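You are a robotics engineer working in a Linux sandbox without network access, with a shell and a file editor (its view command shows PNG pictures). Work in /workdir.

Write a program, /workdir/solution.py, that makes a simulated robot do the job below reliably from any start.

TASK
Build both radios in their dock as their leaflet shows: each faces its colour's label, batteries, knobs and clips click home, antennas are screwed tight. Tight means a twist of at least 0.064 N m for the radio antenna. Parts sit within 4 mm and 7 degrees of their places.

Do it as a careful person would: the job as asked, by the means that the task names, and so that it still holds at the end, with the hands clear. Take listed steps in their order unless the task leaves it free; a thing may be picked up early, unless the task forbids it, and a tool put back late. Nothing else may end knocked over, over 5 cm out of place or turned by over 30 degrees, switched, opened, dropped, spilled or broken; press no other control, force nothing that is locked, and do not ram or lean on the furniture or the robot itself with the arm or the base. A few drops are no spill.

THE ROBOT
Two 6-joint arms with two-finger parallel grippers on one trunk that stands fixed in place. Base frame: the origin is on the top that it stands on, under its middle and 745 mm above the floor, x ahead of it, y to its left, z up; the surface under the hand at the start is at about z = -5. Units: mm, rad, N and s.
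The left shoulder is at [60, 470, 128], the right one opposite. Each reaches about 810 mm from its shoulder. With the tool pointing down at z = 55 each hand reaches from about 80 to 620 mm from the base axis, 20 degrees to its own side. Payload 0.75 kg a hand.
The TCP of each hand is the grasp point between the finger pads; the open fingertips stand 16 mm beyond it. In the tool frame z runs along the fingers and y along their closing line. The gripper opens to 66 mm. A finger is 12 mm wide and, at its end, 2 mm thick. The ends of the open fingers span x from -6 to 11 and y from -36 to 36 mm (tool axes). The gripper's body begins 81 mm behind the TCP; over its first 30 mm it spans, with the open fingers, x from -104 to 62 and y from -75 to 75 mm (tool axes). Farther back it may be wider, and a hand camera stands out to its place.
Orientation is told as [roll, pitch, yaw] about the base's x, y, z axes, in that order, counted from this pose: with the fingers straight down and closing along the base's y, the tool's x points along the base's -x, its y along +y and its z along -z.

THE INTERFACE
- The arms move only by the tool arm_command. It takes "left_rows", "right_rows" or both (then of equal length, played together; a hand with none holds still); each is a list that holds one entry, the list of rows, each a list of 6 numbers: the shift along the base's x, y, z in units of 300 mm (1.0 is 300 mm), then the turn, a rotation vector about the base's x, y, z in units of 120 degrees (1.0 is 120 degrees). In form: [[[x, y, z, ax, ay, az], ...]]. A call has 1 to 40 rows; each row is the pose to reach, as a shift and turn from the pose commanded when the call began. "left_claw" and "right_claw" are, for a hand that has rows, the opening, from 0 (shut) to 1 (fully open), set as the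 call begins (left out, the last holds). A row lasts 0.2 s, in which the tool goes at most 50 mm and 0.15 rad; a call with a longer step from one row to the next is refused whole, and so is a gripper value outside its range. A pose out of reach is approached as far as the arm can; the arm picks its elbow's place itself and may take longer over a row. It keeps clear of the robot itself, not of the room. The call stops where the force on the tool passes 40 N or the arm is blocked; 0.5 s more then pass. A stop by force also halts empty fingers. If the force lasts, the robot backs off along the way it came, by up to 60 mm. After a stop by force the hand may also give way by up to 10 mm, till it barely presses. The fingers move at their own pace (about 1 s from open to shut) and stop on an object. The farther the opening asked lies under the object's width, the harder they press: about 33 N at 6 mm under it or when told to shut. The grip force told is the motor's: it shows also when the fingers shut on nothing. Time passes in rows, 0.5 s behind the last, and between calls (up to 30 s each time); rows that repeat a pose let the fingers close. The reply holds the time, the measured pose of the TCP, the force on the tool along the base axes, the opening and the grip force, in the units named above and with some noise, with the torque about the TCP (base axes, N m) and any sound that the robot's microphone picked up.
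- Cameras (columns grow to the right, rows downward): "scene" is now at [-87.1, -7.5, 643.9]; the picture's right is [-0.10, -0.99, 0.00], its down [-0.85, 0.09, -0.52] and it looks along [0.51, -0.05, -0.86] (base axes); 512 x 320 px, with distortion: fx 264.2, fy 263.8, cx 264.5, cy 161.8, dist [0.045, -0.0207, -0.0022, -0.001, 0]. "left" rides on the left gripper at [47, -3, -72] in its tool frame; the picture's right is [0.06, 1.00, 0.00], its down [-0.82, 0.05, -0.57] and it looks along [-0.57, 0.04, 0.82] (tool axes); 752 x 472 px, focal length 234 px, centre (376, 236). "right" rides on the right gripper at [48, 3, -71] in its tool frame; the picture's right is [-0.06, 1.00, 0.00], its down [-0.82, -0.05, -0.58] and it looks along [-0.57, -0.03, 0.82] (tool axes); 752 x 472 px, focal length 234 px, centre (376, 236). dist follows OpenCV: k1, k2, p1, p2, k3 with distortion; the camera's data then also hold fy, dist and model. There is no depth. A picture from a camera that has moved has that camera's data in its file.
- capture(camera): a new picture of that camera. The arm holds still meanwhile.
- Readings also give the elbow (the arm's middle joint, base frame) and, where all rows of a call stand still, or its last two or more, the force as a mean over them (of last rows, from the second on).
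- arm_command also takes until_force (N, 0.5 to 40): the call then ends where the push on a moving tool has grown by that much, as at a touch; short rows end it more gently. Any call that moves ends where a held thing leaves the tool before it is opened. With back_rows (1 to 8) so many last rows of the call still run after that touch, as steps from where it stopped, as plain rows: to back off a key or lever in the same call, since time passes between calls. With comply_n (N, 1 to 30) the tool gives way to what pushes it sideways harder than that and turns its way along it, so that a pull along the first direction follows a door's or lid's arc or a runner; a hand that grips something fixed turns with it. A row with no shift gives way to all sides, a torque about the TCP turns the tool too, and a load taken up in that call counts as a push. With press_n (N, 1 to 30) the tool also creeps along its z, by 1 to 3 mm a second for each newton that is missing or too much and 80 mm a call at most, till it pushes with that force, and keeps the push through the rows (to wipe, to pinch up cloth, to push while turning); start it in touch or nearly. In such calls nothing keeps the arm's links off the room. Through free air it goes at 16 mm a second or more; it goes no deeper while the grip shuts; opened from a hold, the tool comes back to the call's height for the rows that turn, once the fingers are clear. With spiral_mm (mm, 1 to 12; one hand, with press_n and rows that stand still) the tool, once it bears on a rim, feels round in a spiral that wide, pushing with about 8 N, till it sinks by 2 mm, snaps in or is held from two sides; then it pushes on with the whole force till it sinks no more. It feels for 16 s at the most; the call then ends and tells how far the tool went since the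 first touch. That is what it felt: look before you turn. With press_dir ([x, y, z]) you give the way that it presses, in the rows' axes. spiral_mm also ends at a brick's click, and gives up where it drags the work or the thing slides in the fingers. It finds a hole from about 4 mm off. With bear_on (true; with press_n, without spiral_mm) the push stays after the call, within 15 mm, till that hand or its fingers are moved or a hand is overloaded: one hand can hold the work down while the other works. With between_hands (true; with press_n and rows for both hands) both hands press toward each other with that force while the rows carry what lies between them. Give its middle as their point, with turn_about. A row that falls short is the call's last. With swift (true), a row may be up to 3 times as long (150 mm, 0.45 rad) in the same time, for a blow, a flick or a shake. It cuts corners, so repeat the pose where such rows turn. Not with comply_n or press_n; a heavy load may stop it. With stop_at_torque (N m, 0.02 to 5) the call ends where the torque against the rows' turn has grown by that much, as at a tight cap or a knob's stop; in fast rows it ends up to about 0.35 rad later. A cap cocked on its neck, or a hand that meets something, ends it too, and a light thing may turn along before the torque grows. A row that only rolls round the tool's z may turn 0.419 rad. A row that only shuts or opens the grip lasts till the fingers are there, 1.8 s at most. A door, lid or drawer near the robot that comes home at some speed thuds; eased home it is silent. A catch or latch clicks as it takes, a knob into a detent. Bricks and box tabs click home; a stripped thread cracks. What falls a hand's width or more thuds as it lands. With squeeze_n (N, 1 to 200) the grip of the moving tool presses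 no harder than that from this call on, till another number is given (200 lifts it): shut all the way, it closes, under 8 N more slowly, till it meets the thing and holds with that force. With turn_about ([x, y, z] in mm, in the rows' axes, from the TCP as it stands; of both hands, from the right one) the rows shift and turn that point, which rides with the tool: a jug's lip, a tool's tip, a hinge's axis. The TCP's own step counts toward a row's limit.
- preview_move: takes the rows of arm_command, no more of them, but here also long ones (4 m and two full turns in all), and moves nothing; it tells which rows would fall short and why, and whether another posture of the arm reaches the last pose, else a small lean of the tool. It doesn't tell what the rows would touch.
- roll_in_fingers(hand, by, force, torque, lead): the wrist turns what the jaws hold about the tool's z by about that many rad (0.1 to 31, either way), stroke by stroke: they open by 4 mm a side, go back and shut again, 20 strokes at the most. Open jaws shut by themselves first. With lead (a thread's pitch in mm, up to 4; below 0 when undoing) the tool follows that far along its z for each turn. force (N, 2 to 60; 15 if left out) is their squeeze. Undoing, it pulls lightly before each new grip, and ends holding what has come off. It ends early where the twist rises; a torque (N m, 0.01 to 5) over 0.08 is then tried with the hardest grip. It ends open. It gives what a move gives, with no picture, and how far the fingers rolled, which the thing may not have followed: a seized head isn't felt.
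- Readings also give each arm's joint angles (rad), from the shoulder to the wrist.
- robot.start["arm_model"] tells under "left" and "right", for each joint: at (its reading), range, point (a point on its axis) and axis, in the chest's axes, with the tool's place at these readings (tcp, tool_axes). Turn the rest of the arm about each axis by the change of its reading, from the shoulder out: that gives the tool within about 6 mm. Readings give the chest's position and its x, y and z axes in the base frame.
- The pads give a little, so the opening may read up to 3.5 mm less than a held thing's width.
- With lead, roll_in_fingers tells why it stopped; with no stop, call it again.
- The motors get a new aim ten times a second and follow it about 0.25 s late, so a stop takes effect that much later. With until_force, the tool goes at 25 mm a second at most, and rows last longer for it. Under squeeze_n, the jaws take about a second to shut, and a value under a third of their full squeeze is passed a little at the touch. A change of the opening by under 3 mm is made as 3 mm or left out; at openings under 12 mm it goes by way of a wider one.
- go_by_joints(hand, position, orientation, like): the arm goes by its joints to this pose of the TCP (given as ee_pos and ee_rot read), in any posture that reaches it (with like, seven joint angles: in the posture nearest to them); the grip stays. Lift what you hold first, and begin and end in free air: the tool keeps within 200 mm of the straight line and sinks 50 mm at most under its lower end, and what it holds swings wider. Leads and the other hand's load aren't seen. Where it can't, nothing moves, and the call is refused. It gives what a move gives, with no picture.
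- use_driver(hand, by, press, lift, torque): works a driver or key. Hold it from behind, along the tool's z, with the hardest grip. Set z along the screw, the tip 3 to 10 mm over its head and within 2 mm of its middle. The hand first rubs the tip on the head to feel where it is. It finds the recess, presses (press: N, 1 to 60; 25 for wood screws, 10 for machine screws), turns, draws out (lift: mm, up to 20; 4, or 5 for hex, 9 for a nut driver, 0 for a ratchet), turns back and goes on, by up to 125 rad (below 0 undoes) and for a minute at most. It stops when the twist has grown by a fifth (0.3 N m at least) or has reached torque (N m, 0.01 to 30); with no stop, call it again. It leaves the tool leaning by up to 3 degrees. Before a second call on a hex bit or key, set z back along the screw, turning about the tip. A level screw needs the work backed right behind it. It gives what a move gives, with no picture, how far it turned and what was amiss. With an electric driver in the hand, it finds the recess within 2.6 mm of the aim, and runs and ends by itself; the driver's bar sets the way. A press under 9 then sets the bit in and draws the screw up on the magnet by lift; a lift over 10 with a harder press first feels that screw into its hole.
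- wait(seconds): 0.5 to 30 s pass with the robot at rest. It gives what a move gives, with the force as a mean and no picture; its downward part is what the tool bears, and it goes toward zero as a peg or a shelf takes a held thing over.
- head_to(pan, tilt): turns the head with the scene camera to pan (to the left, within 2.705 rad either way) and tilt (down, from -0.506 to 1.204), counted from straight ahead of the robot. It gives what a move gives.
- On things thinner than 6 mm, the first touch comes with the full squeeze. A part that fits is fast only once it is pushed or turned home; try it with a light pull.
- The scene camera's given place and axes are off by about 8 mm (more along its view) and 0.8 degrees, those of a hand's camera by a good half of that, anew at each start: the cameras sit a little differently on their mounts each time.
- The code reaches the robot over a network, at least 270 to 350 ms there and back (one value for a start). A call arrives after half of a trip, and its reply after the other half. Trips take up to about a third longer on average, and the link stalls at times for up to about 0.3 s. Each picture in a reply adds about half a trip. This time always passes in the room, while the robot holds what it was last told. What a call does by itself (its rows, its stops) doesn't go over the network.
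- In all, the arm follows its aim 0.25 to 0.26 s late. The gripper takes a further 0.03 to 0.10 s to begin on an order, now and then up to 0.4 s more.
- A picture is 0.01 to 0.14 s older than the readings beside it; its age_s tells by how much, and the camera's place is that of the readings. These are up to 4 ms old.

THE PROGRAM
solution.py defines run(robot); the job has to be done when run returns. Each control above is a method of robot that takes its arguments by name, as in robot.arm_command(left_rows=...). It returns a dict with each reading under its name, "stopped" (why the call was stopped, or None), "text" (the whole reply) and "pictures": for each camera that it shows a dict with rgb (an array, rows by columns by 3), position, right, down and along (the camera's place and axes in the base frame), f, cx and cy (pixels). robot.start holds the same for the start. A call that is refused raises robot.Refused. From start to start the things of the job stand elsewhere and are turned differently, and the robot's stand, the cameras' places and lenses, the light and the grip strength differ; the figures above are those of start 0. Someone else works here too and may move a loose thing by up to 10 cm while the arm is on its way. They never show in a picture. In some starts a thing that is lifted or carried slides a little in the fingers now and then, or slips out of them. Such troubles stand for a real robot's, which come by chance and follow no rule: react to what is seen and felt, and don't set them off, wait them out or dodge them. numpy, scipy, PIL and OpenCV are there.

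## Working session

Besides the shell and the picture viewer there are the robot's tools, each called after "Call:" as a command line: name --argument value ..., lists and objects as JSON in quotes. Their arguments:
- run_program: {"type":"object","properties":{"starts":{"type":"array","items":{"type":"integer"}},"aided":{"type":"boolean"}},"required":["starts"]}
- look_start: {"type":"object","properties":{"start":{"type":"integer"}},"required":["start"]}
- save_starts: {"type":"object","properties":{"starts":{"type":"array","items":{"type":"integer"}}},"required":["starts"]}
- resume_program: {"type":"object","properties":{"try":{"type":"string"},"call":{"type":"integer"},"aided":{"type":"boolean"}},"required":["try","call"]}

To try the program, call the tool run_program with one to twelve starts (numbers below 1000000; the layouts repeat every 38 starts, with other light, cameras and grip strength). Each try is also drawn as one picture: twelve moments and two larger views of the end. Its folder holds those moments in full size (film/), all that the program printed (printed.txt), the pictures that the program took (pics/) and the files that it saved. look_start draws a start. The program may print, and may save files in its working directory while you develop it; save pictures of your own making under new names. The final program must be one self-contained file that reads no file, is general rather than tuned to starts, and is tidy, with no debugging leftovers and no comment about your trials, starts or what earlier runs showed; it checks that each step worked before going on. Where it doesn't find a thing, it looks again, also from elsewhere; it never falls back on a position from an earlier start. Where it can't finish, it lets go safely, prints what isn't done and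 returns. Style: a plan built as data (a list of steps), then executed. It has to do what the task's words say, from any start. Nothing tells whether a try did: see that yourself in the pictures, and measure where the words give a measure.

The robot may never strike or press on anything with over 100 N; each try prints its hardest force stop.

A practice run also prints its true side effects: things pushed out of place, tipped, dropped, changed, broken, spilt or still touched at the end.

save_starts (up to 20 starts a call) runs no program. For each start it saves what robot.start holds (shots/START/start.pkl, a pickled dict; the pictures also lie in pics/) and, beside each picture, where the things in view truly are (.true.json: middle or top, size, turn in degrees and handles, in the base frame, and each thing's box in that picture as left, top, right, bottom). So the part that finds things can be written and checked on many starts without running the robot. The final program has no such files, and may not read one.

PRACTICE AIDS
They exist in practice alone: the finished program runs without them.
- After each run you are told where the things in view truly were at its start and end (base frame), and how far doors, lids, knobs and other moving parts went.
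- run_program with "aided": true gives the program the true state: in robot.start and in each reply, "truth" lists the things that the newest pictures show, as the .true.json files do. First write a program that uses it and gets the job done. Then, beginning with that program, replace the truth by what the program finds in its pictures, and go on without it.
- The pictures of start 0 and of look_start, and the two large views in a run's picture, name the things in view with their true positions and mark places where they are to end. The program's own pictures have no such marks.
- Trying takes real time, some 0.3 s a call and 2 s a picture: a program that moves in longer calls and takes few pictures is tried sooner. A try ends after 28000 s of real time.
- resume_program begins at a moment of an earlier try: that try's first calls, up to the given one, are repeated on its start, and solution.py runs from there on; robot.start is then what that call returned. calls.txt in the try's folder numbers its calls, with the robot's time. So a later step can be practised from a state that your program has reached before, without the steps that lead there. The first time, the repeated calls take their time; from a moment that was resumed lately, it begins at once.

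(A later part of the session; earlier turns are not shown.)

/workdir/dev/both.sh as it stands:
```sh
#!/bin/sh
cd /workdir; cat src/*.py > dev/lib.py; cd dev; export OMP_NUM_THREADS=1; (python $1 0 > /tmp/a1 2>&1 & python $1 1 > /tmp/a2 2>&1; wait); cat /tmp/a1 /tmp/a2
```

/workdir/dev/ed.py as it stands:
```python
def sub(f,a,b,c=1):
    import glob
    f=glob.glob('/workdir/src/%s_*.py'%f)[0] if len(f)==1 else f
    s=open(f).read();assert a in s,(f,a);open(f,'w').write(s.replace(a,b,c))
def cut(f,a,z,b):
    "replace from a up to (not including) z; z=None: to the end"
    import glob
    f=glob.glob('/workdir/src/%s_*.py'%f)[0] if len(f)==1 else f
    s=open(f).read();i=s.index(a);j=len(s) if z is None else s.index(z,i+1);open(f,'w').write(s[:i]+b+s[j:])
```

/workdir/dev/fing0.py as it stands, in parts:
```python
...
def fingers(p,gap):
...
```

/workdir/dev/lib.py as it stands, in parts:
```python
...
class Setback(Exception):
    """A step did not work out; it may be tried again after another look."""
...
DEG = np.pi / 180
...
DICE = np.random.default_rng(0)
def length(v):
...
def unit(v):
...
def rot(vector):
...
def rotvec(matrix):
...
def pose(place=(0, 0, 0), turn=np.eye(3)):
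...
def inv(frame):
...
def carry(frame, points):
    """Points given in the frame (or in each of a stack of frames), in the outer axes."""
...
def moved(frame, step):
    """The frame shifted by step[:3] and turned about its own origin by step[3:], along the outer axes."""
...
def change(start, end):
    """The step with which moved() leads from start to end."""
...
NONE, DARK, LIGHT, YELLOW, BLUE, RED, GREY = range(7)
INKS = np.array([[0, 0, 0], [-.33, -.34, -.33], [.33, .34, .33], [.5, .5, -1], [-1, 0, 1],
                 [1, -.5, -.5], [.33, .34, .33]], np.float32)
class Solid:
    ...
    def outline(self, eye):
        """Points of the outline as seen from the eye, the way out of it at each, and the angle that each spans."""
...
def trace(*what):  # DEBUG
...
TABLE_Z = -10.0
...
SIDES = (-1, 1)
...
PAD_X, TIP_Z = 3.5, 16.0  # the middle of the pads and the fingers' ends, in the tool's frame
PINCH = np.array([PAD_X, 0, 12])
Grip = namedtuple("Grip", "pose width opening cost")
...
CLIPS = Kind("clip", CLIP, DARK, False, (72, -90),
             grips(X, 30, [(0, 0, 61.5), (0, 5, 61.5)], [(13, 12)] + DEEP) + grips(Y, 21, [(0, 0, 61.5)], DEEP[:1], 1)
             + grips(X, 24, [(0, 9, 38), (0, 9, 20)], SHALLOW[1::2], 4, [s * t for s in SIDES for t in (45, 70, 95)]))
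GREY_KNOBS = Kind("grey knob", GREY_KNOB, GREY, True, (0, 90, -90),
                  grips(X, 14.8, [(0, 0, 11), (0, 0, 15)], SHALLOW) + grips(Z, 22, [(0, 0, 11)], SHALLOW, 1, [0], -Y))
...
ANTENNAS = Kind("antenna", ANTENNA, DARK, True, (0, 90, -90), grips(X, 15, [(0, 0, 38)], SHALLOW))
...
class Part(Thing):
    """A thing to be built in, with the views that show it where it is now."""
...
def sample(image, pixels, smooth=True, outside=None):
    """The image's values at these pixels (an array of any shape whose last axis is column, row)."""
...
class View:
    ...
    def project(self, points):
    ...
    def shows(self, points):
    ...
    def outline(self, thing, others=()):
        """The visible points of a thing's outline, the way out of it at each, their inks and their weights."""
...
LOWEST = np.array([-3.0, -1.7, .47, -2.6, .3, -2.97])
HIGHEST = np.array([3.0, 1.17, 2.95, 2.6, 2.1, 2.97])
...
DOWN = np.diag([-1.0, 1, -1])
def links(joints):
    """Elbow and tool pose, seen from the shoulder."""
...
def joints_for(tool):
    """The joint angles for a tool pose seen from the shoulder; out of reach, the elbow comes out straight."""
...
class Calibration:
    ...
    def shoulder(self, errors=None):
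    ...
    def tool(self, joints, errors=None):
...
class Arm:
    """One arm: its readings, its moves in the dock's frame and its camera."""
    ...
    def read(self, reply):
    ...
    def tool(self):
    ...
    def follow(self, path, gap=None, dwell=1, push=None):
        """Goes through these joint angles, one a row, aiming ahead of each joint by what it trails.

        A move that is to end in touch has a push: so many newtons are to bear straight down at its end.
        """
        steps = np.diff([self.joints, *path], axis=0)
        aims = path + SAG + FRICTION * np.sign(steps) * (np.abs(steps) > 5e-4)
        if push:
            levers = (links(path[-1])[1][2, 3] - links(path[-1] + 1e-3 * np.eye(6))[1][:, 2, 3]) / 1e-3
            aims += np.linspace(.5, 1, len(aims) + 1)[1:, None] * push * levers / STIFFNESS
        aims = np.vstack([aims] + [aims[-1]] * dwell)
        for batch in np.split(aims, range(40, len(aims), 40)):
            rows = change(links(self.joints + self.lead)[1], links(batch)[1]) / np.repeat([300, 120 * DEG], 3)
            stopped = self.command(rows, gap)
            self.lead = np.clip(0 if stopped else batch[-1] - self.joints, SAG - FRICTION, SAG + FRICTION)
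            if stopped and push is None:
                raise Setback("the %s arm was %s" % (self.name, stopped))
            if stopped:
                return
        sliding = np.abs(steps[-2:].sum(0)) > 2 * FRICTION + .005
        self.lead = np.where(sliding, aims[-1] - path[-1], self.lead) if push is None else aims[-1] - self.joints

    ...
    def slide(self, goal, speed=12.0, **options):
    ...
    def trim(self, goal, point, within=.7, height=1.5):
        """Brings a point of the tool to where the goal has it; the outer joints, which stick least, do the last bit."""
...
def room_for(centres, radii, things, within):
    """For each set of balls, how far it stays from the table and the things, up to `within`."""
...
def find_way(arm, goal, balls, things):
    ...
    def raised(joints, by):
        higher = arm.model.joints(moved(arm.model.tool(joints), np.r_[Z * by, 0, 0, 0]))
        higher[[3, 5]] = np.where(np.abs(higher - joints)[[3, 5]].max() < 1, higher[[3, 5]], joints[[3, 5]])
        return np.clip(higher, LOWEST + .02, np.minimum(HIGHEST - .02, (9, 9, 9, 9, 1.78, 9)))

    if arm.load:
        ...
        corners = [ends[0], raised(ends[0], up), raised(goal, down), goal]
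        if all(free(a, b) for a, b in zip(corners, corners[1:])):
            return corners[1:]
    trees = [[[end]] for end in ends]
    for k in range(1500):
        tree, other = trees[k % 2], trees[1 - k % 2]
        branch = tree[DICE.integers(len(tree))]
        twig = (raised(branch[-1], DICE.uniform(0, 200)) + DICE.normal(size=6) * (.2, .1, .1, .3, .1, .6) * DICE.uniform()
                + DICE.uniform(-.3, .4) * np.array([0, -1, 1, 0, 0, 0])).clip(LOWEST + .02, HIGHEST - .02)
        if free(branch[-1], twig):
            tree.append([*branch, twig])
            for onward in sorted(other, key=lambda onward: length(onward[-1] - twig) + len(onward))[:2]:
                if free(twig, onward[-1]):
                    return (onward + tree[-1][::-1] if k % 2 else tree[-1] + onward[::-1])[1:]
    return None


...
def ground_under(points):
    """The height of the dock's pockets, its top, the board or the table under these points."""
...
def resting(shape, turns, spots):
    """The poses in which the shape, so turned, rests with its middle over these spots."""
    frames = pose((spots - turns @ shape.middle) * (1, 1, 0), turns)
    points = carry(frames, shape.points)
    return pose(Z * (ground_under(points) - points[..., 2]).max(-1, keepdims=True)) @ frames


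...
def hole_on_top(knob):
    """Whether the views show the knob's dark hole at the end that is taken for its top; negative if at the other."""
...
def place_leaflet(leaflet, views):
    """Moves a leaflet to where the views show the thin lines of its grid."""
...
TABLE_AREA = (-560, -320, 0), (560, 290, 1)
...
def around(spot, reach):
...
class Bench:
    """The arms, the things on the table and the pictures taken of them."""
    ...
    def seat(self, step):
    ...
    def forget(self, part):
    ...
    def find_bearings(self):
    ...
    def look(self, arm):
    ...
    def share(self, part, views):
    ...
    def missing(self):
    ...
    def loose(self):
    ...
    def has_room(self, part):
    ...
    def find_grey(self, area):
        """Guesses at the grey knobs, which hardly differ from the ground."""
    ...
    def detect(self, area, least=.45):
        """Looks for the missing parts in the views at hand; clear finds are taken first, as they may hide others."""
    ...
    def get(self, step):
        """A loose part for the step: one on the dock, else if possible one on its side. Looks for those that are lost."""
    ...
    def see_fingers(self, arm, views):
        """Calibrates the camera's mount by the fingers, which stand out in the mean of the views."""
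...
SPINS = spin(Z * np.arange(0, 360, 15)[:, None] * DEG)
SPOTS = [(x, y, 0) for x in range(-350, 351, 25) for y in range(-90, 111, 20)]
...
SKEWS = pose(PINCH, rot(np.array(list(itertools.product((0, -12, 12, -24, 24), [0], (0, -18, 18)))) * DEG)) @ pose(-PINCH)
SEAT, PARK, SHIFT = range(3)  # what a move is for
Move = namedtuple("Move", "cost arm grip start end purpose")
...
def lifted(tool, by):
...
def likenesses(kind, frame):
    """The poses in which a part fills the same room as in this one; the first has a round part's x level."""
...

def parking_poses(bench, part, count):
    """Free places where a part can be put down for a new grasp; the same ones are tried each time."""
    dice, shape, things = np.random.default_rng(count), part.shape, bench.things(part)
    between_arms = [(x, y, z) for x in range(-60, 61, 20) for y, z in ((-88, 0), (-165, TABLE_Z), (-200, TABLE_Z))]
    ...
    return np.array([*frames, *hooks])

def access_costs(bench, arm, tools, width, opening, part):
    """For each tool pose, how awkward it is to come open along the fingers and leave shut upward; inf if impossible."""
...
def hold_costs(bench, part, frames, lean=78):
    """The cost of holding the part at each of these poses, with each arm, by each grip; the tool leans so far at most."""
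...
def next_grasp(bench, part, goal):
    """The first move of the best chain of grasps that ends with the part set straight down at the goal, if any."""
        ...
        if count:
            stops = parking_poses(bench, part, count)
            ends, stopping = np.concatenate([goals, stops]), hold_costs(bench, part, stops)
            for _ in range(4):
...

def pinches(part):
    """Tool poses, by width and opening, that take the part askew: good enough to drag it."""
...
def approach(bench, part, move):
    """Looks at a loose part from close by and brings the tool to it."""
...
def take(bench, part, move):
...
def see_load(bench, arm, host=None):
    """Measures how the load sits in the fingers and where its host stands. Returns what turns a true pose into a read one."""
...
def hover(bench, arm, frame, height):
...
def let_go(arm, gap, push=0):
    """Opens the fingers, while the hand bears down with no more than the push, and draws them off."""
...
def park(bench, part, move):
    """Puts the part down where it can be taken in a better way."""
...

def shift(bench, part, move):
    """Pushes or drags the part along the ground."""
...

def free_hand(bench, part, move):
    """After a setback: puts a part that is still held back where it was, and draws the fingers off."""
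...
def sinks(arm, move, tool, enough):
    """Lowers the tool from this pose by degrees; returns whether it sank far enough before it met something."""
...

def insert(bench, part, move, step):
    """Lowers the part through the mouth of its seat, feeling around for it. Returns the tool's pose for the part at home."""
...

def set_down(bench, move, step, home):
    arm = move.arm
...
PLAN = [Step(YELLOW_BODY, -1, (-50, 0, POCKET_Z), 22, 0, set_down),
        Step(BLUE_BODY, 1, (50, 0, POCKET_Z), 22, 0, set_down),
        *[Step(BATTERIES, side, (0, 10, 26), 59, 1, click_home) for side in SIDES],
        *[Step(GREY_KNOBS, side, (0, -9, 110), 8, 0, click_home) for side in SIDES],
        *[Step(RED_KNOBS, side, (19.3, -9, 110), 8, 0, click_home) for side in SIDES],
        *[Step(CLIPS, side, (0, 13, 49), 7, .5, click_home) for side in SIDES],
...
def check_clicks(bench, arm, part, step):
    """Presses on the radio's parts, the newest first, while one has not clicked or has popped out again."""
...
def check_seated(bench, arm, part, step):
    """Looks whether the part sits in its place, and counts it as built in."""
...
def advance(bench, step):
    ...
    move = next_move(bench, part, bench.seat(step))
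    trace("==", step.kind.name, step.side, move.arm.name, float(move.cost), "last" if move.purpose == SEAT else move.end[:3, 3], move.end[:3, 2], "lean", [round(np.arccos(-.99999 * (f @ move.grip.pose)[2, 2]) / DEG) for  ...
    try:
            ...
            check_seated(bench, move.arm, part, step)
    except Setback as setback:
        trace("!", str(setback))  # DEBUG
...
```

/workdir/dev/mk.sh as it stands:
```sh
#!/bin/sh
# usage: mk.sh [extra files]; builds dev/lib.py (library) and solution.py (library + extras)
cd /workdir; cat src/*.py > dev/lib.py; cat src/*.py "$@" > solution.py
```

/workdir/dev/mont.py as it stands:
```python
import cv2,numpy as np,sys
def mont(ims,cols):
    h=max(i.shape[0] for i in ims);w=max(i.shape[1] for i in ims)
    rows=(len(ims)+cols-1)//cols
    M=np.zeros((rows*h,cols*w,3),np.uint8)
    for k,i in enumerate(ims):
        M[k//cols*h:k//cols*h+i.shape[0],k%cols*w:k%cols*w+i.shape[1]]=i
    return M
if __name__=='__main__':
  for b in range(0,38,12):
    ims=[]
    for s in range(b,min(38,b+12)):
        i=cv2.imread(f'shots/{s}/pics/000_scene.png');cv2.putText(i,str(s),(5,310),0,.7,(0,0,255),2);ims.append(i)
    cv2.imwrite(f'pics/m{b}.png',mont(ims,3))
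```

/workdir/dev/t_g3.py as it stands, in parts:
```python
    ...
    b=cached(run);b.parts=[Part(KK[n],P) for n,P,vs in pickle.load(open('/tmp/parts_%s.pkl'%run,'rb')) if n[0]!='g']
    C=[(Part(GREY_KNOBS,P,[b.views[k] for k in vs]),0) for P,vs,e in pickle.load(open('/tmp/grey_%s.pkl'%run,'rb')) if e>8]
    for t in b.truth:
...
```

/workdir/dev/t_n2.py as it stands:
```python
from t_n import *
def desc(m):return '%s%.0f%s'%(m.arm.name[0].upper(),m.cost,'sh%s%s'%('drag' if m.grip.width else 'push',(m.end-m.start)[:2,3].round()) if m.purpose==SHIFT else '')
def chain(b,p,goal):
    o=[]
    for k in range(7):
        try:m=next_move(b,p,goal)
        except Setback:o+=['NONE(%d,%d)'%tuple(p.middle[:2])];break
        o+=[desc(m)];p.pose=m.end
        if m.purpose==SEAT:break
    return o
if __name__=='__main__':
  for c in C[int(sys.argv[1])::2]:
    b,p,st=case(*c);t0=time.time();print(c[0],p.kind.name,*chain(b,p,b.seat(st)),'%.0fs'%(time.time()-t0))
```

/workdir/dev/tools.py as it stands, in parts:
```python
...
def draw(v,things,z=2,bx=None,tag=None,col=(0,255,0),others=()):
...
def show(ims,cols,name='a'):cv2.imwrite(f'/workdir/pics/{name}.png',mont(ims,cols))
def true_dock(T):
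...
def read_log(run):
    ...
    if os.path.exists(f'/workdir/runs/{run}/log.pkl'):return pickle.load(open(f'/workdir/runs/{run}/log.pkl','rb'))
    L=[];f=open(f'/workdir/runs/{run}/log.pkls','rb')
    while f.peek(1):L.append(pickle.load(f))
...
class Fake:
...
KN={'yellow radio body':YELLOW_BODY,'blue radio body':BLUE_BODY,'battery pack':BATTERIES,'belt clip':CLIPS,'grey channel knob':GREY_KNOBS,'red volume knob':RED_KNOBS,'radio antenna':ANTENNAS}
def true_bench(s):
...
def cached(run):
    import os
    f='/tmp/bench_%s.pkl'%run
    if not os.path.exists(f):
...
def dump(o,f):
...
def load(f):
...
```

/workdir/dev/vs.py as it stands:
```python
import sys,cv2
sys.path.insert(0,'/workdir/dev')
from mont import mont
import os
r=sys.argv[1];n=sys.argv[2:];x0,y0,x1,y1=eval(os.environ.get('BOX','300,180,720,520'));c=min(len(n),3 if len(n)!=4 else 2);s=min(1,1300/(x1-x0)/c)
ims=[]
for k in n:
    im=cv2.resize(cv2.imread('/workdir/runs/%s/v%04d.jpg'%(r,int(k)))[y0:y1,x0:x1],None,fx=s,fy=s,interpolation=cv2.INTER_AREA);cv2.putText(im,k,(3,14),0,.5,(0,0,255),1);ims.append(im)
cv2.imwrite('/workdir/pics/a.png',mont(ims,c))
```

```bash
cd /workdir/dev && cat > t_ref.py <<'E'
from tools import *
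def calls(run,a,z):
    f=open(f'/workdir/runs/{run}/log.pkls','rb');i=0
    while f.peek(1) and i<=z:
        o=pickle.load(f)
        if i==0 or i>=a:yield i,o
        i+=1
if __name__=='__main__':
  for run,a,z in (('033_start17',63,66),('033_start26',676,680)):
    for i,(n,kw,o) in calls(run,a,z):
        if i==0:arm=Arm(Fake(o),1);continue
        if n!='capture':
            q=arm.joints;arm.read(o)
            if 'right_rows' in kw:
                R=np.array(kw['right_rows'][0])*np.repeat([300,120*DEG],3);want=moved(links(q)[1],R)
                print(i,len(R),arm.joints,'miss',change(links(arm.joints)[1],want[-1]).round(2),o['stopped'],o['time_s'],[l for l in o['text'].split('\n') if not l.startswith(('left','right','chest','head','time_s','stops'))])
                if len(R)>35:print(joints_for(want)[::4])
E
python t_ref.py
```

```text
63 40 [-0.4   0.3   0.25 -0.26  1.96 -0.2 ] miss [ -29.95 -156.37  169.15   -1.19    1.25    1.59] None 209.4 []
[[ 0.95  0.66  0.47 -0.01  2.02  0.96]
 [ 0.78  0.71  0.2  -0.06  2.18  0.66]
 [ 0.56  0.67  0.2  -0.1   2.1   0.24]
 [ 0.34  0.63  0.2  -0.12  2.01 -0.17]
 [ 0.13  0.59  0.2  -0.13  1.92 -0.57]
 [-0.08  0.55  0.2  -0.14  1.84 -0.97]
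 [-0.29  0.5   0.2  -0.14  1.78 -1.38]
 [-0.5   0.45  0.2  -0.16  1.74 -1.8 ]
 [-0.7   0.38  0.2  -0.19  1.72 -2.24]
 [-0.88  0.3   0.2  -0.27  1.75 -2.7 ]]
64 40 [ 2.25  0.53  1.58 -0.66  1.61  2.4 ] miss [ 5.53 -0.91 -1.2   0.01  0.02  0.01] None 221.1 []
[[-0.4   0.28  0.3  -0.24  1.95 -0.13]
 [-0.42  0.11  0.68 -0.14  1.9   0.34]
 [-0.11  0.03  0.88 -0.21  1.86  0.7 ]
 [ 0.3  -0.04  1.05 -0.32  1.82  1.05]
 [ 0.74 -0.12  1.23 -0.45  1.77  1.42]
 [ 1.22 -0.21  1.42 -0.59  1.73  1.83]
 [ 1.74 -0.3   1.62 -0.75  1.7   2.27]
 [ 2.29 -0.35  1.81 -0.92  1.68  2.73]
 [ 2.31  0.02  1.58 -0.93  1.64  2.64]
 [ 2.3   0.21  1.74 -0.8   1.55  2.52]]
65 3 [ 2.24  0.58  1.55 -0.64  1.63  2.38] miss [-0.45  0.49 -1.07 -0.   -0.   -0.  ] None 222.6 []
676 4 [ 1.46  0.92  0.9  -0.16  0.68  0.3 ] miss [ 240.26 -676.47  197.23   -0.42    0.57   -1.2 ] None 1532.7 []
677 5 [ 1.46  0.89  0.84 -0.14  0.76  0.28] miss [-0.11 -1.33  1.65  0.   -0.    0.  ] None 1534.5 []
678 40 [ 1.72 -0.32  1.87 -0.85  1.36 -1.41] miss [ -1.06  -6.62 -30.96   0.04  -0.06  -0.  ] None 1544.0 []
[[ 1.45  0.88  0.8  -0.13  0.81  0.29]
 [ 1.46  0.76  0.71 -0.24  1.02  0.14]
 [ 1.48  0.59  0.76 -0.45  1.16 -0.2 ]
 [ 1.5   0.4   0.83 -0.67  1.31 -0.57]
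 [ 1.53  0.19  0.89 -0.88  1.48 -0.98]
 [ 1.55 -0.01  0.95 -1.08  1.65 -1.38]
 [ 1.59 -0.07  0.93 -1.11  1.72 -1.52]
 [ 1.59 -0.21  1.3  -0.9   1.68 -1.17]
 [ 1.66 -0.39  1.64 -0.85  1.66 -1.2 ]
 [ 1.76 -0.33  1.71 -0.92  1.55 -1.33]]
679 6 [ 1.72 -0.32  1.78 -0.84  1.43 -1.48] miss [ 0.2   3.52  0.3  -0.01 -0.   -0.  ] None 1546.4 []
680 36 [ 1.47  0.9   0.86 -0.16  0.74  0.29] miss [ 2.1   2.26 20.3   0.05  0.    0.01] None 1554.8 []
[[ 1.69 -0.26  1.71 -0.85  1.43 -1.46]
 [ 1.49  0.18  1.21 -0.89  1.44 -1.32]
 [ 1.3   0.58  0.73 -0.94  1.44 -1.19]
 [ 1.27  0.73  0.54 -0.88  1.4  -0.96]
 [ 1.42  0.61  0.64 -0.72  1.31 -0.57]
 [ 1.5   0.69  0.61 -0.57  1.23 -0.19]
 [ 1.5   0.7   0.71 -0.42  1.13  0.02]
 [ 1.49  0.89  0.73 -0.52  0.87  0.1 ]
 [ 1.46  0.86  0.87 -0.18  0.72  0.25]]
```

```bash
cd /workdir && python - <<'E'
import sys;sys.path.insert(0,'dev')
from ed import *
sub('d','for batch in np.split(aims, range(40, len(aims), 40)):','for batch in (aims[k:k + 40] for k in range(0, max(len(aims) - 1, 1), 39)):')
sub('e','''        return np.clip(higher, LOWEST + .02, np.minimum(HIGHEST - .02, (9, 9, 9, 9, 1.78, 9)))
''','''        return higher.clip(*EASY_RANGE)
''')
sub('e','.clip(LOWEST + .02, HIGHEST - .02)','.clip(*EASY_RANGE)')
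sub('d','SAG = ','EASY_RANGE = (-2.9, -1.6, .7, -2.5, .35, -2.9), (2.9, 1.1, 2.9, 2.5, 1.78, 2.9)  # for the turning points of a way\nSAG = ')
E
cat > dev/t_29.py <<'E'
from t_n2 import *
b,st=load('/workdir/runs/033_start29/state9.pkl');b0=true_bench(29)
p=[p for p in b.loose() if p.kind is CLIPS][0];p0=min(b0.parts,key=lambda q:length(q.middle-p.middle))
print(p.middle,p0.middle,b.arms[1].model.shoulder()[:3,3],b0.arms[1].model.shoulder()[:3,3],b.arms[1].model.errors)
print(np.sort(hold_costs(b,p,p.pose[None]),None)[:5],np.sort(hold_costs(b0,p0,p0.pose[None]),None)[:5])
show([draw(v,[p,b.arms[1].base],3,around(v,p.middle,50)) for v in p.views[:4]],4)
E
sh dev/mk.sh; cd dev; python t_29.py;cp ../pics/a.png ../pics/b.png;python vs.py 033_start29 463 1367
```

```text
[355.73   4.29   3.91] [354.66   3.7    3.5 ] [496.94 -56.1  125.78] [498.12 -56.56 125.5 ] [ 5.61 12.23  0.43  0.01 -0.01  0.    0.   -0.   -0.   -0.02  0.   -0.01  5.18  1.58 -5.1  -0.01 -0.01 -0.  ]
[inf inf inf inf inf] [10.45 11.34   inf   inf   inf]Traceback (most recent call last):
  File "/workdir/dev/t_29.py", line 6, in <module>
    show([draw(v,[p,b.arms[1].base],3,around(v,p.middle,50)) for v in p.views[:4]],4)
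          ~~~~^^^^^^^^^^^^^^^^^^^^^^^^^^^^^^^^^^^^^^^^^^^^^^
  File "/workdir/dev/tools.py", line 12, in draw
    for p in (v.project(v.outlines(things,others)[0])+.5-bx[:2])*z-.5:cv2.circle(im,(int(p[0]*8),int(p[1]*8)),5,col,-1,cv2.LINE_AA,3)
                        ~~~~~~~~~~^^^^^^^^^^^^^^^
  File "/workdir/dev/lib.py", line 401, in outlines
    return [np.concatenate(column) for column in zip(*[self.outline(t, [*things, *others]) for t in things])]
                                                       ~~~~~~~~~~~~^^^^^^^^^^^^^^^^^^^^^^^
  File "/workdir/dev/lib.py", line 386, in outline
    owner = np.concatenate([np.full(len(rim[0]), k) for k, rim in rims.items()])
ValueError: need at least one array to concatenate
```

View /workdir/pics/b.png

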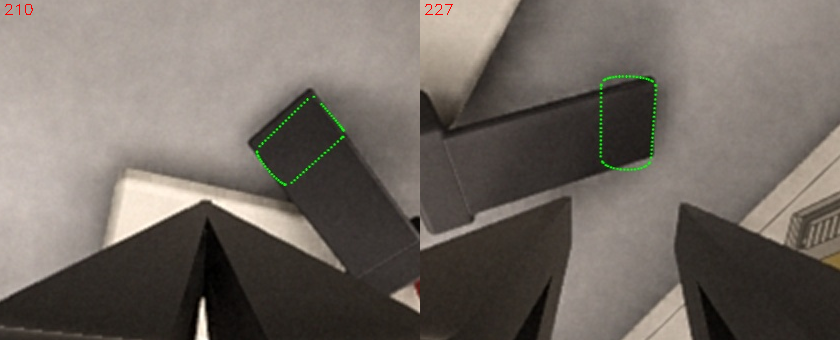

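View /workdir/pics/a.png

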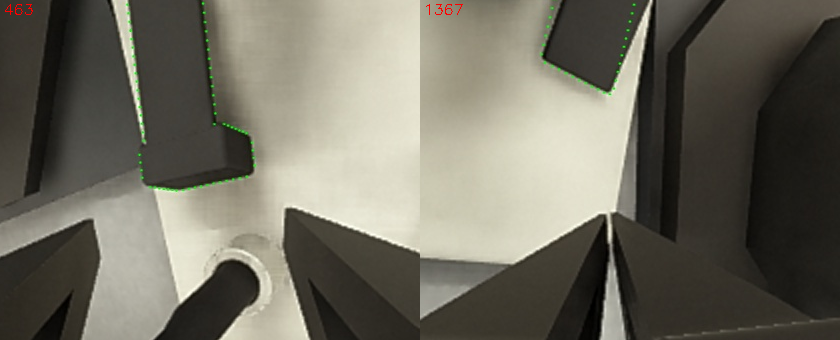

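```bash
cd /workdir && python - <<'E'
import sys;sys.path.insert(0,'dev')
from ed import *
cut('h','def parking_poses','    points = carry(frames, shape.points)','''def parking_poses(bench, part, count, rests):
    """Free places where a part can be put down, tilted as in one of the rests; the same ones are tried each time."""
    dice, shape, things = np.random.default_rng(count), part.shape, bench.things(part)
    between_arms = [(x, y, z) for x in range(-60, 61, 20) for y, z in ((-88, 0), (-165, TABLE_Z), (-200, TABLE_Z))]
    turns = dice.choice(SPINS[:, :3, :3], 8 * count) @ dice.choice(rests, 8 * count)
    frames = resting(shape, turns, dice.choice(SPOTS + between_arms * 4, 8 * count))
''')
sub('h','''            stops = parking_poses(bench, part, count)
''','''            stops = parking_poses(bench, part, count, [rot(X * tilt * DEG) for tilt in part.kind.rests[:1] * 2 + part.kind.rests])
''')
cut('h','def pinches',None,'''def rescues(bench, part):
    """Moves that take a hemmed-in part askew and put it down in the open, lying as it does."""
    frames, stops = likenesses(part.kind, part.pose), parking_poses(bench, part, 60, [part.pose[:3, :3]])
    onward = cramp(bench, part, stops) + length(stops[:, :3, 3] - part.middle) / 80
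    for arm, (width, opening) in itertools.product(bench.arms, {grip[1:3] for grip in part.kind.grips}):
        poses = np.array([grip.pose for grip in part.kind.grips if grip[1:3] == (width, opening)])
        tools = (frames[:, None, None] @ poses[:, None] @ SKEWS).reshape(-1, 4, 4)
        costs = np.resize(15 * length(rotvec(SKEWS[:, :3, :3])), len(tools)) + width / 8 + 36 / (opening - width)
        usable = (np.abs(tools[:, 2, 1]) < .45) & (tools[:, 2, 2] < -.5)
        tools, costs = tools[usable], costs[usable] + access_costs(bench, arm, tools[usable], width, opening, part)
        if np.isfinite(costs).any():
            grip = Grip(inv(part.pose) @ tools[costs.argmin()], width + 2.5, opening, 0)
            ending = onward + access_costs(bench, arm, stops @ grip.pose, width, opening, part)
            yield Move(costs.min() + ending.min() / 2, arm, grip, part.pose, stops[ending.argmin()], RESCUE)


def cramp(bench, part, frames):
    """How hard it is to take the part at each of these poses."""
    return np.minimum(np.sort(hold_costs(bench, part, frames).reshape(len(frames), -1))[:, :12], 40).mean(1)


def shoves(bench, part):
    """Moves by which the shut fingers can push a hemmed-in part; the freer it comes, the less they cost."""
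    things, points = bench.things(part), carry(part.pose, part.shape.points)
    centre, bottom = points.mean(0), points[:, 2].min()
    for heading in range(0, 360, 20):
        ahead, aside, _ = rot(Z * heading * DEG).T
        behind = np.max((centre - points) @ ahead - 3 * np.maximum(np.abs((centre - points) @ aside) - 5, 0))
        tips = centre * (1, 1, 0) + DICE.uniform((behind + 4, bottom + 5), (behind + 20, bottom + 9), (700, 2)) @ [-ahead, Z]
        turns = rot(DICE.normal(size=(700, 3)) * (.45, .45, 0)) @ rot(Z * DICE.uniform(-np.pi, np.pi, (700, 1))) @ DOWN
        tools = (pose(tips, turns) @ pose((-PAD_X, 0, -TIP_Z)))[turns[:, 2, 2] < -.5]
        starting = [access_costs(bench, arm, tools, 0, 0, None) for arm in bench.arms]
        for distance in (33, 58, 90) if np.isfinite(starting).any() else ():
            way = pose(np.linspace(0, distance, 9)[:, None] * ahead)
            room, end = room_for(carry(way, points + 6 * Z), 0, things, 4), carry(way[-1], centre)
            if room.min() < min(room[0] - 1, 2):
                break
            cost = cramp(bench, part, likenesses(part.kind, way[-2] @ part.pose)[:1])[0] + distance / 20
            cost += 8 * (ground_under(end) < bottom - 5) + length(np.abs(end[:2]) - (200, 0)) / 40
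            for arm, costs in zip(bench.arms, starting):
                best = np.argsort(costs)[:30]
                totals = cost + costs[best] + sum(access_costs(bench, arm, way[k] @ tools[best], 0, 0, part) for k in (2, 5, 8)) / 2
                grip = Grip(inv(part.pose) @ tools[best[totals.argmin()]], 0, 0, 0)
                yield Move(totals.min(), arm, grip, part.pose, way[-1] @ part.pose, SHOVE)


def next_move(bench, part, goal):
    """An easy grasp if there is one; else the least awkward of a grasp, a rescue and a shove."""
    moves = next_grasp(bench, part, goal)
    if not moves or moves[0].cost > 16:
        moves += [move for move in (*rescues(bench, part), *shoves(bench, part)) if move.cost < np.inf]
    if not moves:
        bench.forget(part)
        raise Setback("there is no way to take the " + part.kind.name)
    return min(moves, key=lambda move: move.cost)
''')
sub('h','SEAT, PARK, SHIFT = range(3)','SEAT, PARK, RESCUE, SHOVE = range(4)')
cut('i','def shift(','def free_hand','''def shove(bench, part, move):
    """Pushes the part along the ground with the shut fingers."""
    arm, way = move.arm, move.end @ inv(move.start)
    approach(bench, part, move)
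    arm.slide(way @ part.pose @ move.grip.pose, 6, push=0)
    trace("  shoved", way[:3, 3], change(part.pose @ move.grip.pose, arm.tool)[:3], arm.force, arm.gap)  # DEBUG
    part.pose, part.views, bench.views = way @ part.pose, [], []
    let_go(arm, 0)


''')
sub('j','"SHOVE" if move.purpose == SHIFT else ""','["", "", "SKEW", "SHOVE"][move.purpose]')
cut('j','        if move.purpose == SHIFT','    except Setback as setback','''        if move.purpose == SHOVE:
            shove(bench, part, move)
        elif move.purpose == SEAT:
            take(bench, part, move)
            step.fasten(bench, move, step, insert(bench, part, move, step))
            check_clicks(bench, move.arm, part, step)
            check_seated(bench, move.arm, part, step)
        else:
            take(bench, part, move)
            park(bench, part, move)
        part.doubtful = move.purpose in (SHOVE, RESCUE)
''')
cut('dev/t_n2.py','def desc','def chain','''def desc(m):return '%s%.0f%s'%(m.arm.name[0].upper(),m.cost,'%s%s'%('skew' if m.grip.width else 'shove',(m.end-m.start)[:2,3].round()) if m.purpose>PARK else '')
''')
sub('dev/t_way.py','SHIFT','SHOVE')
# antenna: feel the post's top first
cut('i','def insert(','def set_down','''def feel_post(arm, home, step):
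    """The height of the tool at which its load, held a little aside, stands on top of the post."""
    beside = lifted(pose(-5 * X) @ home, step.mouth)
    arm.slide(lifted(beside, 6), 8)
    arm.trim(lifted(beside, 5), inv(arm.grasp)[:3, 3], 1.2, 3)
    arm.slide(lifted(beside, -7), 4, push=2)
    trace("  post at", carry(arm.tool, PINCH) - carry(home, PINCH))  # DEBUG
    height = arm.tool[2, 3]
    arm.slide(lifted(beside, 6), 8)
    return height


def insert(bench, part, move, step):
    """Lowers the part through the mouth of its seat, feeling around for it. Returns the tool's pose for the part at home."""
    arm, host = move.arm, bench.radios.get(step.side)
    arm.snaps, arm.pops, turn = 0, 0, inv(bench.seat(step)) @ move.end
    hover(bench, arm, move.end, step.mouth + 25)
    home = see_load(bench, arm, host) @ bench.seat(step) @ turn @ arm.grasp
    rim = feel_post(arm, home, step) if part.kind is ANTENNAS else np.inf
    for attempt in range(18):
        aside = pose(rot(Z * 2.4 * attempt) @ X * .65 * max(attempt - 1, 0) ** .5 + Y * step.back)
        arm.slide(aside @ lifted(home, step.mouth + 6), 8)
        if attempt % 3 == 0:
            home = see_load(bench, arm, host) @ bench.seat(step) @ turn @ arm.grasp
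        arm.trim(aside @ lifted(home, step.mouth + 5), PINCH if part.kind is CLIPS else inv(arm.grasp)[:3, 3], .9, 3)
        if sinks(arm, move, aside @ lifted(home, step.mouth), np.clip(step.mouth / 3, 3, 5.5)):
            arm.slide(pose(-Y * step.back) @ home, 7, push=3)
            trace("  lowered", change(home, arm.tool) * [1, 1, 1, 57, 57, 57], arm.force, float(rim - arm.tool[2, 3]))  # DEBUG
            if arm.tool[2, 3] < rim - 2.7:
                return pose(-Y * step.back) @ home
    raise Setback("the %s does not go into its place" % part.kind.name)


''')
E
rm -f /tmp/fw_*; S="13 17 18 26 29 36 16 20 34" timeout 560 sh dev/both.sh t_way.py; cd dev; cat > t_29.py <<'E'
from t_n2 import *
b,st=load('/workdir/runs/033_start29/state9.pkl')
p=[p for p in b.loose() if p.kind is CLIPS][0];t0=time.time();print(chain(b,p,b.seat(PLAN[9])),time.time()-t0)
E
python t_29.py
```

```text
13 ba:R23shove[25. 21.]R4R4R2 re:R9skew[-60.  58.]R3R6R2 30s
18 re:L29skew[199.  86.]L6L2 22s
29 ba:R31shove[-85. -31.]R5R4R2 22s
16 ba:L17shove[-90.   0.]L5L4L2 cl:L12shove[31. 11.]L3L5 24s
34 ba:L21skew[-79. -28.]L4R3 22s
17 ba:R15shove[-44. -37.]R5R2 30s
26 ba:R19shove[-58.   0.]L4L2 cl:L18skew[39. 12.]L3L5 29s
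36 cl:R40shove[-6. 32.]R6R3R5 26s
20 ba:R15shove[58.  0.]R4R4R2 23s
['R16skew[-88.  63.]', 'R3', 'R5'] 3.5601511001586914
```

```bash
cd /workdir/dev && rm -f /tmp/bench_* /tmp/cal*.pkl /tmp/cases_* /tmp/grey_* /tmp/gd.pkl /tmp/parts_*; cat > t_mkb.py <<'E'
from tools import *
import os
def stream(run):
    f=open(f'/workdir/runs/{run}/log.pkls','rb')
    while f.peek(1):yield pickle.load(f)
class R2(Replay):
    def __init__(s,st):s.start=st
    def capture(s,**k):return s.next
    def arm_command(s,**k):return s.last
def rebuild(run):
    L=stream(run);st=next(L)[2];r=R2(st);r.last=st;b=Bench(r,[s.kind for s in PLAN]);T=[]
    for n,kw,o in L:
        for t in o.get('truth') or []:
            if not any(t['name']==u['name'] and length(np.subtract(t['centre'],u['centre']))<14 for u in T):T.append(t)
        r.next=o
        if n=='capture':
            if kw['camera']=='scene':b.find_bearings()
            else:
                a=b.arms[kw['camera']=='right'];b.look(a);vs=[v for v in b.views if v.arm is a]
                if len(vs)==10:b.see_fingers(a,vs)
                if len(b.views)==20:break
        else:
            r.last=o
            for a in b.arms:a.read(o)
    b.truth=T;b.D=true_dock(T)
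    for l in b.leaflets:place_leaflet(l,[b.overview]+b.views)
    return b
ALL=sorted(r for r in os.listdir('/workdir/runs') if r[:3] in os.environ.get('R','029 030 032 033').split())
def get(run):
    f='/tmp/bench_%s.pkl'%run
    if not os.path.exists(f):dump(rebuild(run),f)
    return load(f)
if __name__=='__main__':
    for run in ALL[int(sys.argv[1])::2]:b=get(run);print(run[2:].replace('_start',':'),len([t for t in b.truth if t['name'] in KN]),end=' ',flush=True)
E
time timeout 575 sh both.sh t_mkb.py
```

```text
9:0 12 9:2 12 9:4 12 9:7 12 0:13 12 0:16 12 0:26 12 0:34 12 2:10 12 2:12 12 2:17 12 2:19 12 3:13 12 3:17 12 3:21 12 3:26 12 3:36 12 9:1 12 9:3 12 9:6 12 9:8 12 0:15 12 0:20 12 0:29 12 0:36 12 2:11 12 2:14 12 2:18 12 2:9 12 3:16 12 3:18 12 3:22 12 3:29 12 
real	1m6.169s
user	2m0.124s
sys	0m7.094s
```

```bash
cd /workdir/dev && cat > t_gc.py <<'E'
from t_mkb import *
_fs=lib.faint_spots
for run in ALL[int(sys.argv[1])::2]:
    b=get(run);b.needed=[s.kind for s in PLAN if s.kind is not GREY_KNOBS];t0=time.time()
    b.detect(TABLE_AREA);miss=[k.name for k in b.missing()]
    G=np.array([carry(inv(b.D),t['centre']) for t in b.truth if 'grey' in t['name']])
    S=_fs(b.views,b.things(),TABLE_AREA);rank=[next((i for i,s in enumerate(S) if length((s-g)[:2])<13),-1) for g in G]
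    S+=[np.array((s*270+d,70,8.)) for s in SIDES for d in (-10,10)];n=len(S);S+=list(G)
    lib.faint_spots=lambda *a:S
    C=[(sc,p.pose,[b.views.index(v) for v in p.views],length(G-p.middle).min(),i>=n) for i,(sc,p) in enumerate(b.find_grey(TABLE_AREA)) if p]
    pickle.dump(([(p.kind.name,p.pose) for p in b.parts],C),open('/tmp/grey_%s.pkl'%run,'wb'))
    print(run[1:].replace('_start',':'),*miss,rank,'true',*['%.2f%s'%(c[0],'*'*c[4]) for c in C if c[3]<4],'near',*['%.2f'%c[0] for c in C if 4<=c[3]<16],'ghost',*['%.2f'%s for s in sorted([c[0] for c in C if c[3]>=16])[-2:]],flush=True)
E
time sh both.sh t_gc.py
```

```text
Still running in the background as job /tmp/bash_jobs.1000/b649d7499a2b (pid 9326).
```

```bash
cat /tmp/bash_jobs.1000/b649d7499a2b/stdout
```

```text
29:0 [1, 0] true 0.79 0.67 0.73* 0.79* near ghost 0.68 0.71
29:2 [2, 0] true 0.74 0.69 0.73* 0.74* near ghost 0.66 0.78
29:4 [1, 0] true 0.67 0.83 0.83* 0.71* near ghost 0.61 0.63
29:7 [2, 3] true 0.79 0.77 0.80* 0.76* near ghost 0.64 0.80
30:13 [-1, 1] true 0.76 0.73* near 0.70 0.67 ghost 0.63 0.70
30:16 [1, 0] true 0.87 0.89 0.89* 0.87* near ghost 0.62 0.66
30:26 [1, 4] true 0.76 0.70 0.73* 0.71* near ghost 0.68 0.69
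30:34 [3, 6] true 0.86 0.70 0.84* 0.70* near ghost 0.71 0.72
32:10 [18, 0] true 0.82 0.74 0.71* 0.83* near ghost 0.70 0.73
32:12 [2, 1] true 0.66 0.80 0.81* 0.67* near ghost 0.80 0.83
32:17 [0, 1] true 0.87 0.85 0.87* 0.86* near ghost 0.65 0.70
32:19 [1, 0] true 0.82 0.88 0.87* 0.83* near ghost 0.64 0.71
33:13 [-1, 1] true 0.73 0.64 0.72* 0.67* near ghost 0.66 0.69
33:17 [0, 1] true 0.85 0.80 0.84* 0.80* near ghost 0.67 0.71
33:21 [1, 0] true 0.73 0.71 0.71* 0.71* near ghost 0.69 0.76
33:26 [3, 2] true 0.74 0.75 0.74* 0.71* near ghost 0.68 0.71
33:36 clip [2, 3] true 0.76 0.74 0.77* 0.74* near ghost 0.69 0.69
29:1 [3, 1] true 0.77 0.64* 0.78* near 0.69 ghost 0.69 0.78
29:3 [2, 0] true 0.83 0.74 0.74* 0.83* near ghost 0.65 0.69
29:6 [0, 1] true 0.80 0.78 0.80* 0.80* near ghost 0.67 0.71
29:8 [0, 1] true 0.84 0.78 0.84* 0.77* near ghost 0.67 0.68
30:15 [1, 2] true 0.73 0.80 0.75* 0.77* near ghost 0.72 0.72
30:20 [1, 6] true 0.80 0.75 0.80* 0.75* near ghost 0.68 0.71
30:29 [0, 1] true 0.85 0.78 0.85* 0.78* near ghost 0.68 0.68
30:36 [0, 1] true 0.76 0.78 0.75* 0.78* near ghost 0.72 0.78
32:11 [1, 0] true 0.79 0.78 0.78* 0.80* near ghost 0.67 0.68
32:14 [1, 3] true 0.78 0.76 0.78* 0.77* near ghost 0.66 0.67
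32:18 antenna [-1, 0] true 0.82 0.84* near 0.69 0.72 0.71 0.71 ghost 0.63 0.66
32:9 [1, 0] true 0.81 0.85 0.84* 0.82* near ghost 0.71 0.73
33:16 [1, 0] true 0.87 0.86 0.88* 0.86* near ghost 0.72 0.73
33:18 [6, 0] true 0.81 0.79* near 0.61 0.56 0.64 0.60 ghost 0.63 0.66
33:22 [2, 0] true 0.75 0.80 0.80* 0.75* near ghost 0.76 0.78
33:29 [0, 1] true 0.82 0.82 0.82* 0.81* near ghost 0.72 0.76
```

```bash
cd /workdir/dev && cat > t_g2.py <<'E'
from t_mkb import *
ims=[]
for run in ALL[::2]+['032_start18']:
    b=get(run)
    for t in b.truth:
        if 'grey' in t['name']:
            p=carry(inv(b.D),t['centre']);V=[v for v in sorted(b.views,key=lambda v:length(v.eye-p)) if v.shows(p)][:4]
            ims+=[draw(v,[],2.5,around(v,p,20)) for v in V]
show(ims,16)
E
python t_g2.py
```

```text
(no output)
```

View /workdir/pics/a.png

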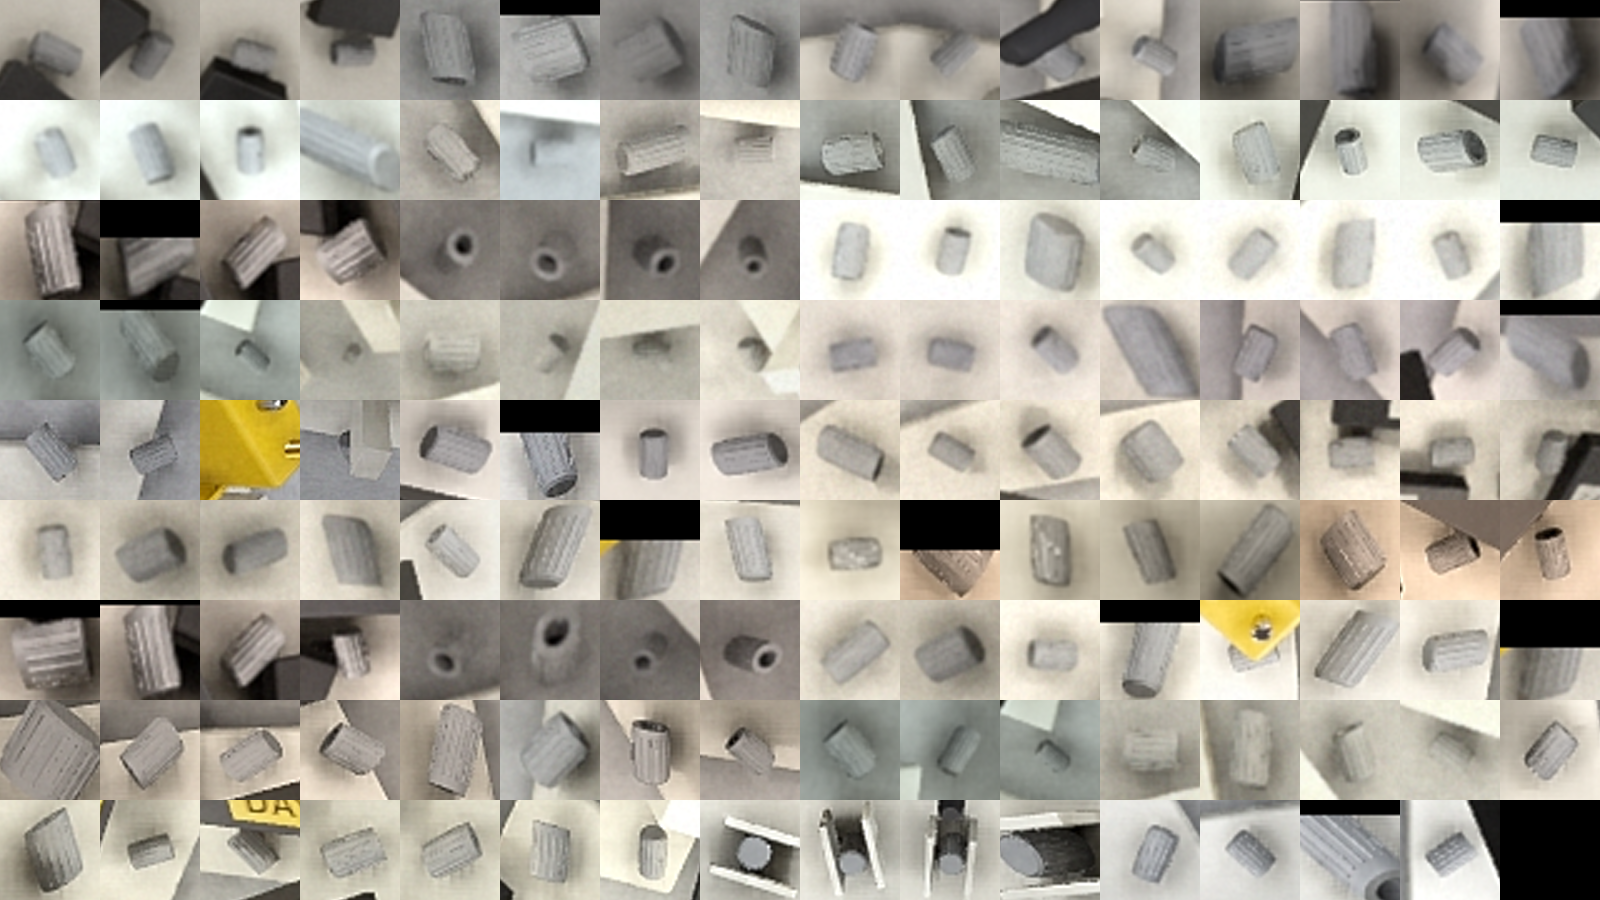

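```bash
cd /workdir/dev && cat > t_g3.py <<'E'
from t_mkb import *
KIND={k.name:k for k in KN.values()}
def grain(v,s1,s2,eps):
    key=('g',s1,s2,eps)
    if key not in v.blurred:
        t=np.log(cv2.GaussianBlur(v.rgb@INKS[LIGHT],(0,0),s1)+15);gy,gx=np.gradient(t)
        m=gx*gx+gy*gy+eps**2;a=np.dstack([(gx*gx-gy*gy)/m,2*gx*gy/m]).astype(np.float32)
        v.blurred[key]=cv2.GaussianBlur(a,(0,0),s2) if s2 else a
    return v.blurred[key]
def bench(run):
    b=get(run);P,C=pickle.load(open('/tmp/grey_%s.pkl'%run,'rb'));b.parts=[Part(KIND[n],f) for n,f in P];return b,C
def feats(b,p):
    F={};th=b.things();O=[(v,v.outline(p,th)) for v in p.views];O=[(v,o) for v,o in O if len(o[0])]
    W=np.concatenate([o[3] for v,o in O]);out=np.concatenate([o[1] for v,o in O])
    for par in ((.7,0,.01),(.7,0,.004),(1,0,.01),(.7,0,.02)):
        A=[]
        for v,o in O:
            n=unit((o[1]@v.pose[:3,:3])[:,:2]);g=sample(grain(v,*par),v.project(o[0]));A+=[g[:,0]*(n[:,0]**2-n[:,1]**2)+g[:,1]*2*n[:,0]*n[:,1]]
        A=np.concatenate(A);F['al%s'%(par,)]=A@W/(W.sum()+7)
        if par==(.7,0,.01):
            D=np.maximum(out@(rot(Z*np.arange(0,360,45)[:,None]*DEG)@X).T,0)**3*W[:,None];F['worst']=(A@D/(D.sum(0)+1)).min()
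    top=p.middle+Z*(11 if abs(p.pose[2,2])>.9 else 7)+rot(Z*np.arange(8)[:,None]*np.pi/4)@X*5
    c=np.array([np.median(sample(v.rgb,v.project(top)),0)/v.white for v,o in O]);c=np.median(c,0)
    F['tone']=c.mean();F['sat']=np.ptp(c)/c.mean();F['share']=b.share(p,p.views);F['amount']=W.sum();F['hole']=hole_on_top(p)
    return F
if __name__=='__main__':
    D=[]
    for run in ALL[int(sys.argv[1])::2]:
        b,C=bench(run)
        for sc,f,vi,err,star in C:
            p=Part(GREY_KNOBS,f,[b.views[i] for i in vi])
            if sc>.4:D.append(dict(feats(b,p),old=sc,err=err,run=run,at=p.middle,room=b.has_room(p)))
    pickle.dump(D,open('/tmp/gd%s.pkl'%sys.argv[1],'wb'))
E
sh both.sh t_g3.py; cat > t_g4.py <<'E'
import pickle,numpy as np
np.set_printoptions(precision=2,suppress=True,linewidth=200)
D=pickle.load(open('/tmp/gd0.pkl','rb'))+pickle.load(open('/tmp/gd1.pkl','rb'))
T=[d for d in D if d['err']<4];G=[d for d in D if d['err']>16 and d['room']];print(len(T),len(G))
for k in D[0]:
    if k not in('run','at','err','room'):
        t,g=np.array([d[k] for d in T]),np.array([d[k] for d in G]);print(k,np.percentile(t,[0,3,10,50,97,100]),np.percentile(g,[3,50,90,97,99.5,100]),(g>np.percentile(t,3)).sum())
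k=list(D[0])[0]
for d in sorted(T,key=lambda d:d[k])[:7]+sorted(G,key=lambda d:-d[k])[:7]:print(d['run'],d['at'].round(),np.array([d[x] for x in (k,'worst','tone','sat','share','amount','old','err')]))
E
python t_g4.py
```

```text
125 422
al(0.7, 0, 0.01) [0.05 0.29 0.35 0.62 0.77 0.8 ] [-0.05  0.11  0.3   0.37  0.42  0.48] 52
worst [-0.24  0.07  0.15  0.41  0.74  0.77] [-0.53 -0.27 -0.01  0.1   0.22  0.28] 22
al(0.7, 0, 0.004) [0.05 0.3  0.36 0.64 0.79 0.82] [-0.05  0.12  0.31  0.38  0.48  0.49] 54
al(1, 0, 0.01) [0.05 0.26 0.33 0.6  0.77 0.8 ] [-0.05  0.12  0.32  0.39  0.45  0.51] 87
al(0.7, 0, 0.02) [0.04 0.26 0.32 0.57 0.73 0.77] [-0.04  0.1   0.28  0.34  0.39  0.45] 54
tone [0.62 0.66 0.69 0.78 0.87 0.9 ] [0.24 0.6  0.81 0.87 0.9  1.01] 168
sat [0.01 0.01 0.01 0.04 0.08 0.09] [0.01 0.05 0.16 0.26 0.65 0.72] 393
share [0.54 0.72 0.77 0.93 0.99 1.  ] [0.29 0.54 0.68 0.73 0.79 0.79] 16
amount [35.32 46.69 65.46 77.15 87.07 89.81] [27.54 54.36 71.43 75.69 86.39 91.31] 269
hole [-0.25 -0.17 -0.07 -0.    0.24  0.67] [-0.31 -0.02  0.06  0.1   0.14  0.28] 370
old [0.64 0.67 0.71 0.78 0.88 0.89] [0.41 0.55 0.66 0.69 0.72 0.73] 34
032_start12 [289.  -2.   8.] [ 0.05 -0.24  0.79  0.04  0.54 70.64  0.67  1.35]
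033_start21 [ -16. -100.    5.] [ 0.18  0.06  0.8   0.06  0.71 80.38  0.71  3.18]
030_start26 [398.  -2.  -1.] [ 0.23  0.01  0.85  0.02  0.62 64.79  0.7   2.65]
033_start26 [398.  -3.  -2.] [ 0.28  0.14  0.82  0.01  0.74 73.75  0.74  1.21]
033_start21 [ -18. -100.    7.] [ 0.29  0.19  0.77  0.07  0.81 87.41  0.73  0.95]
029_start4 [  44. -130.   -4.] [ 0.3   0.07  0.76  0.04  0.72 78.92  0.71  1.6 ]
033_start26 [397.  -3.  -3.] [ 0.31  0.11  0.8   0.01  0.8  74.18  0.71  0.65]
029_start3 [-268.   70.    6.] [  0.48   0.04   0.52   0.06   0.7   51.17   0.65 174.63]
033_start13 [-322.  153.   -5.] [  0.47   0.05   0.23   0.06   0.72  27.76   0.63 320.1 ]
029_start6 [68. 92.  6.] [  0.42  -0.13   0.69   0.06   0.63  84.42   0.54 305.89]
030_start34 [-273.   82.    6.] [ 0.42 -0.2   0.89  0.02  0.65 51.78  0.62 63.38]
030_start36 [-197.    6.    8.] [  0.41  -0.05   0.34   0.03   0.57  38.59   0.62 135.84]
029_start2 [-271.   61.    6.] [  0.41   0.09   0.72   0.12   0.73  54.08   0.56 106.34]
030_start15 [  4. -80.   7.] [  0.4   -0.29   0.1    0.04   0.42  50.04   0.71 103.91]
```

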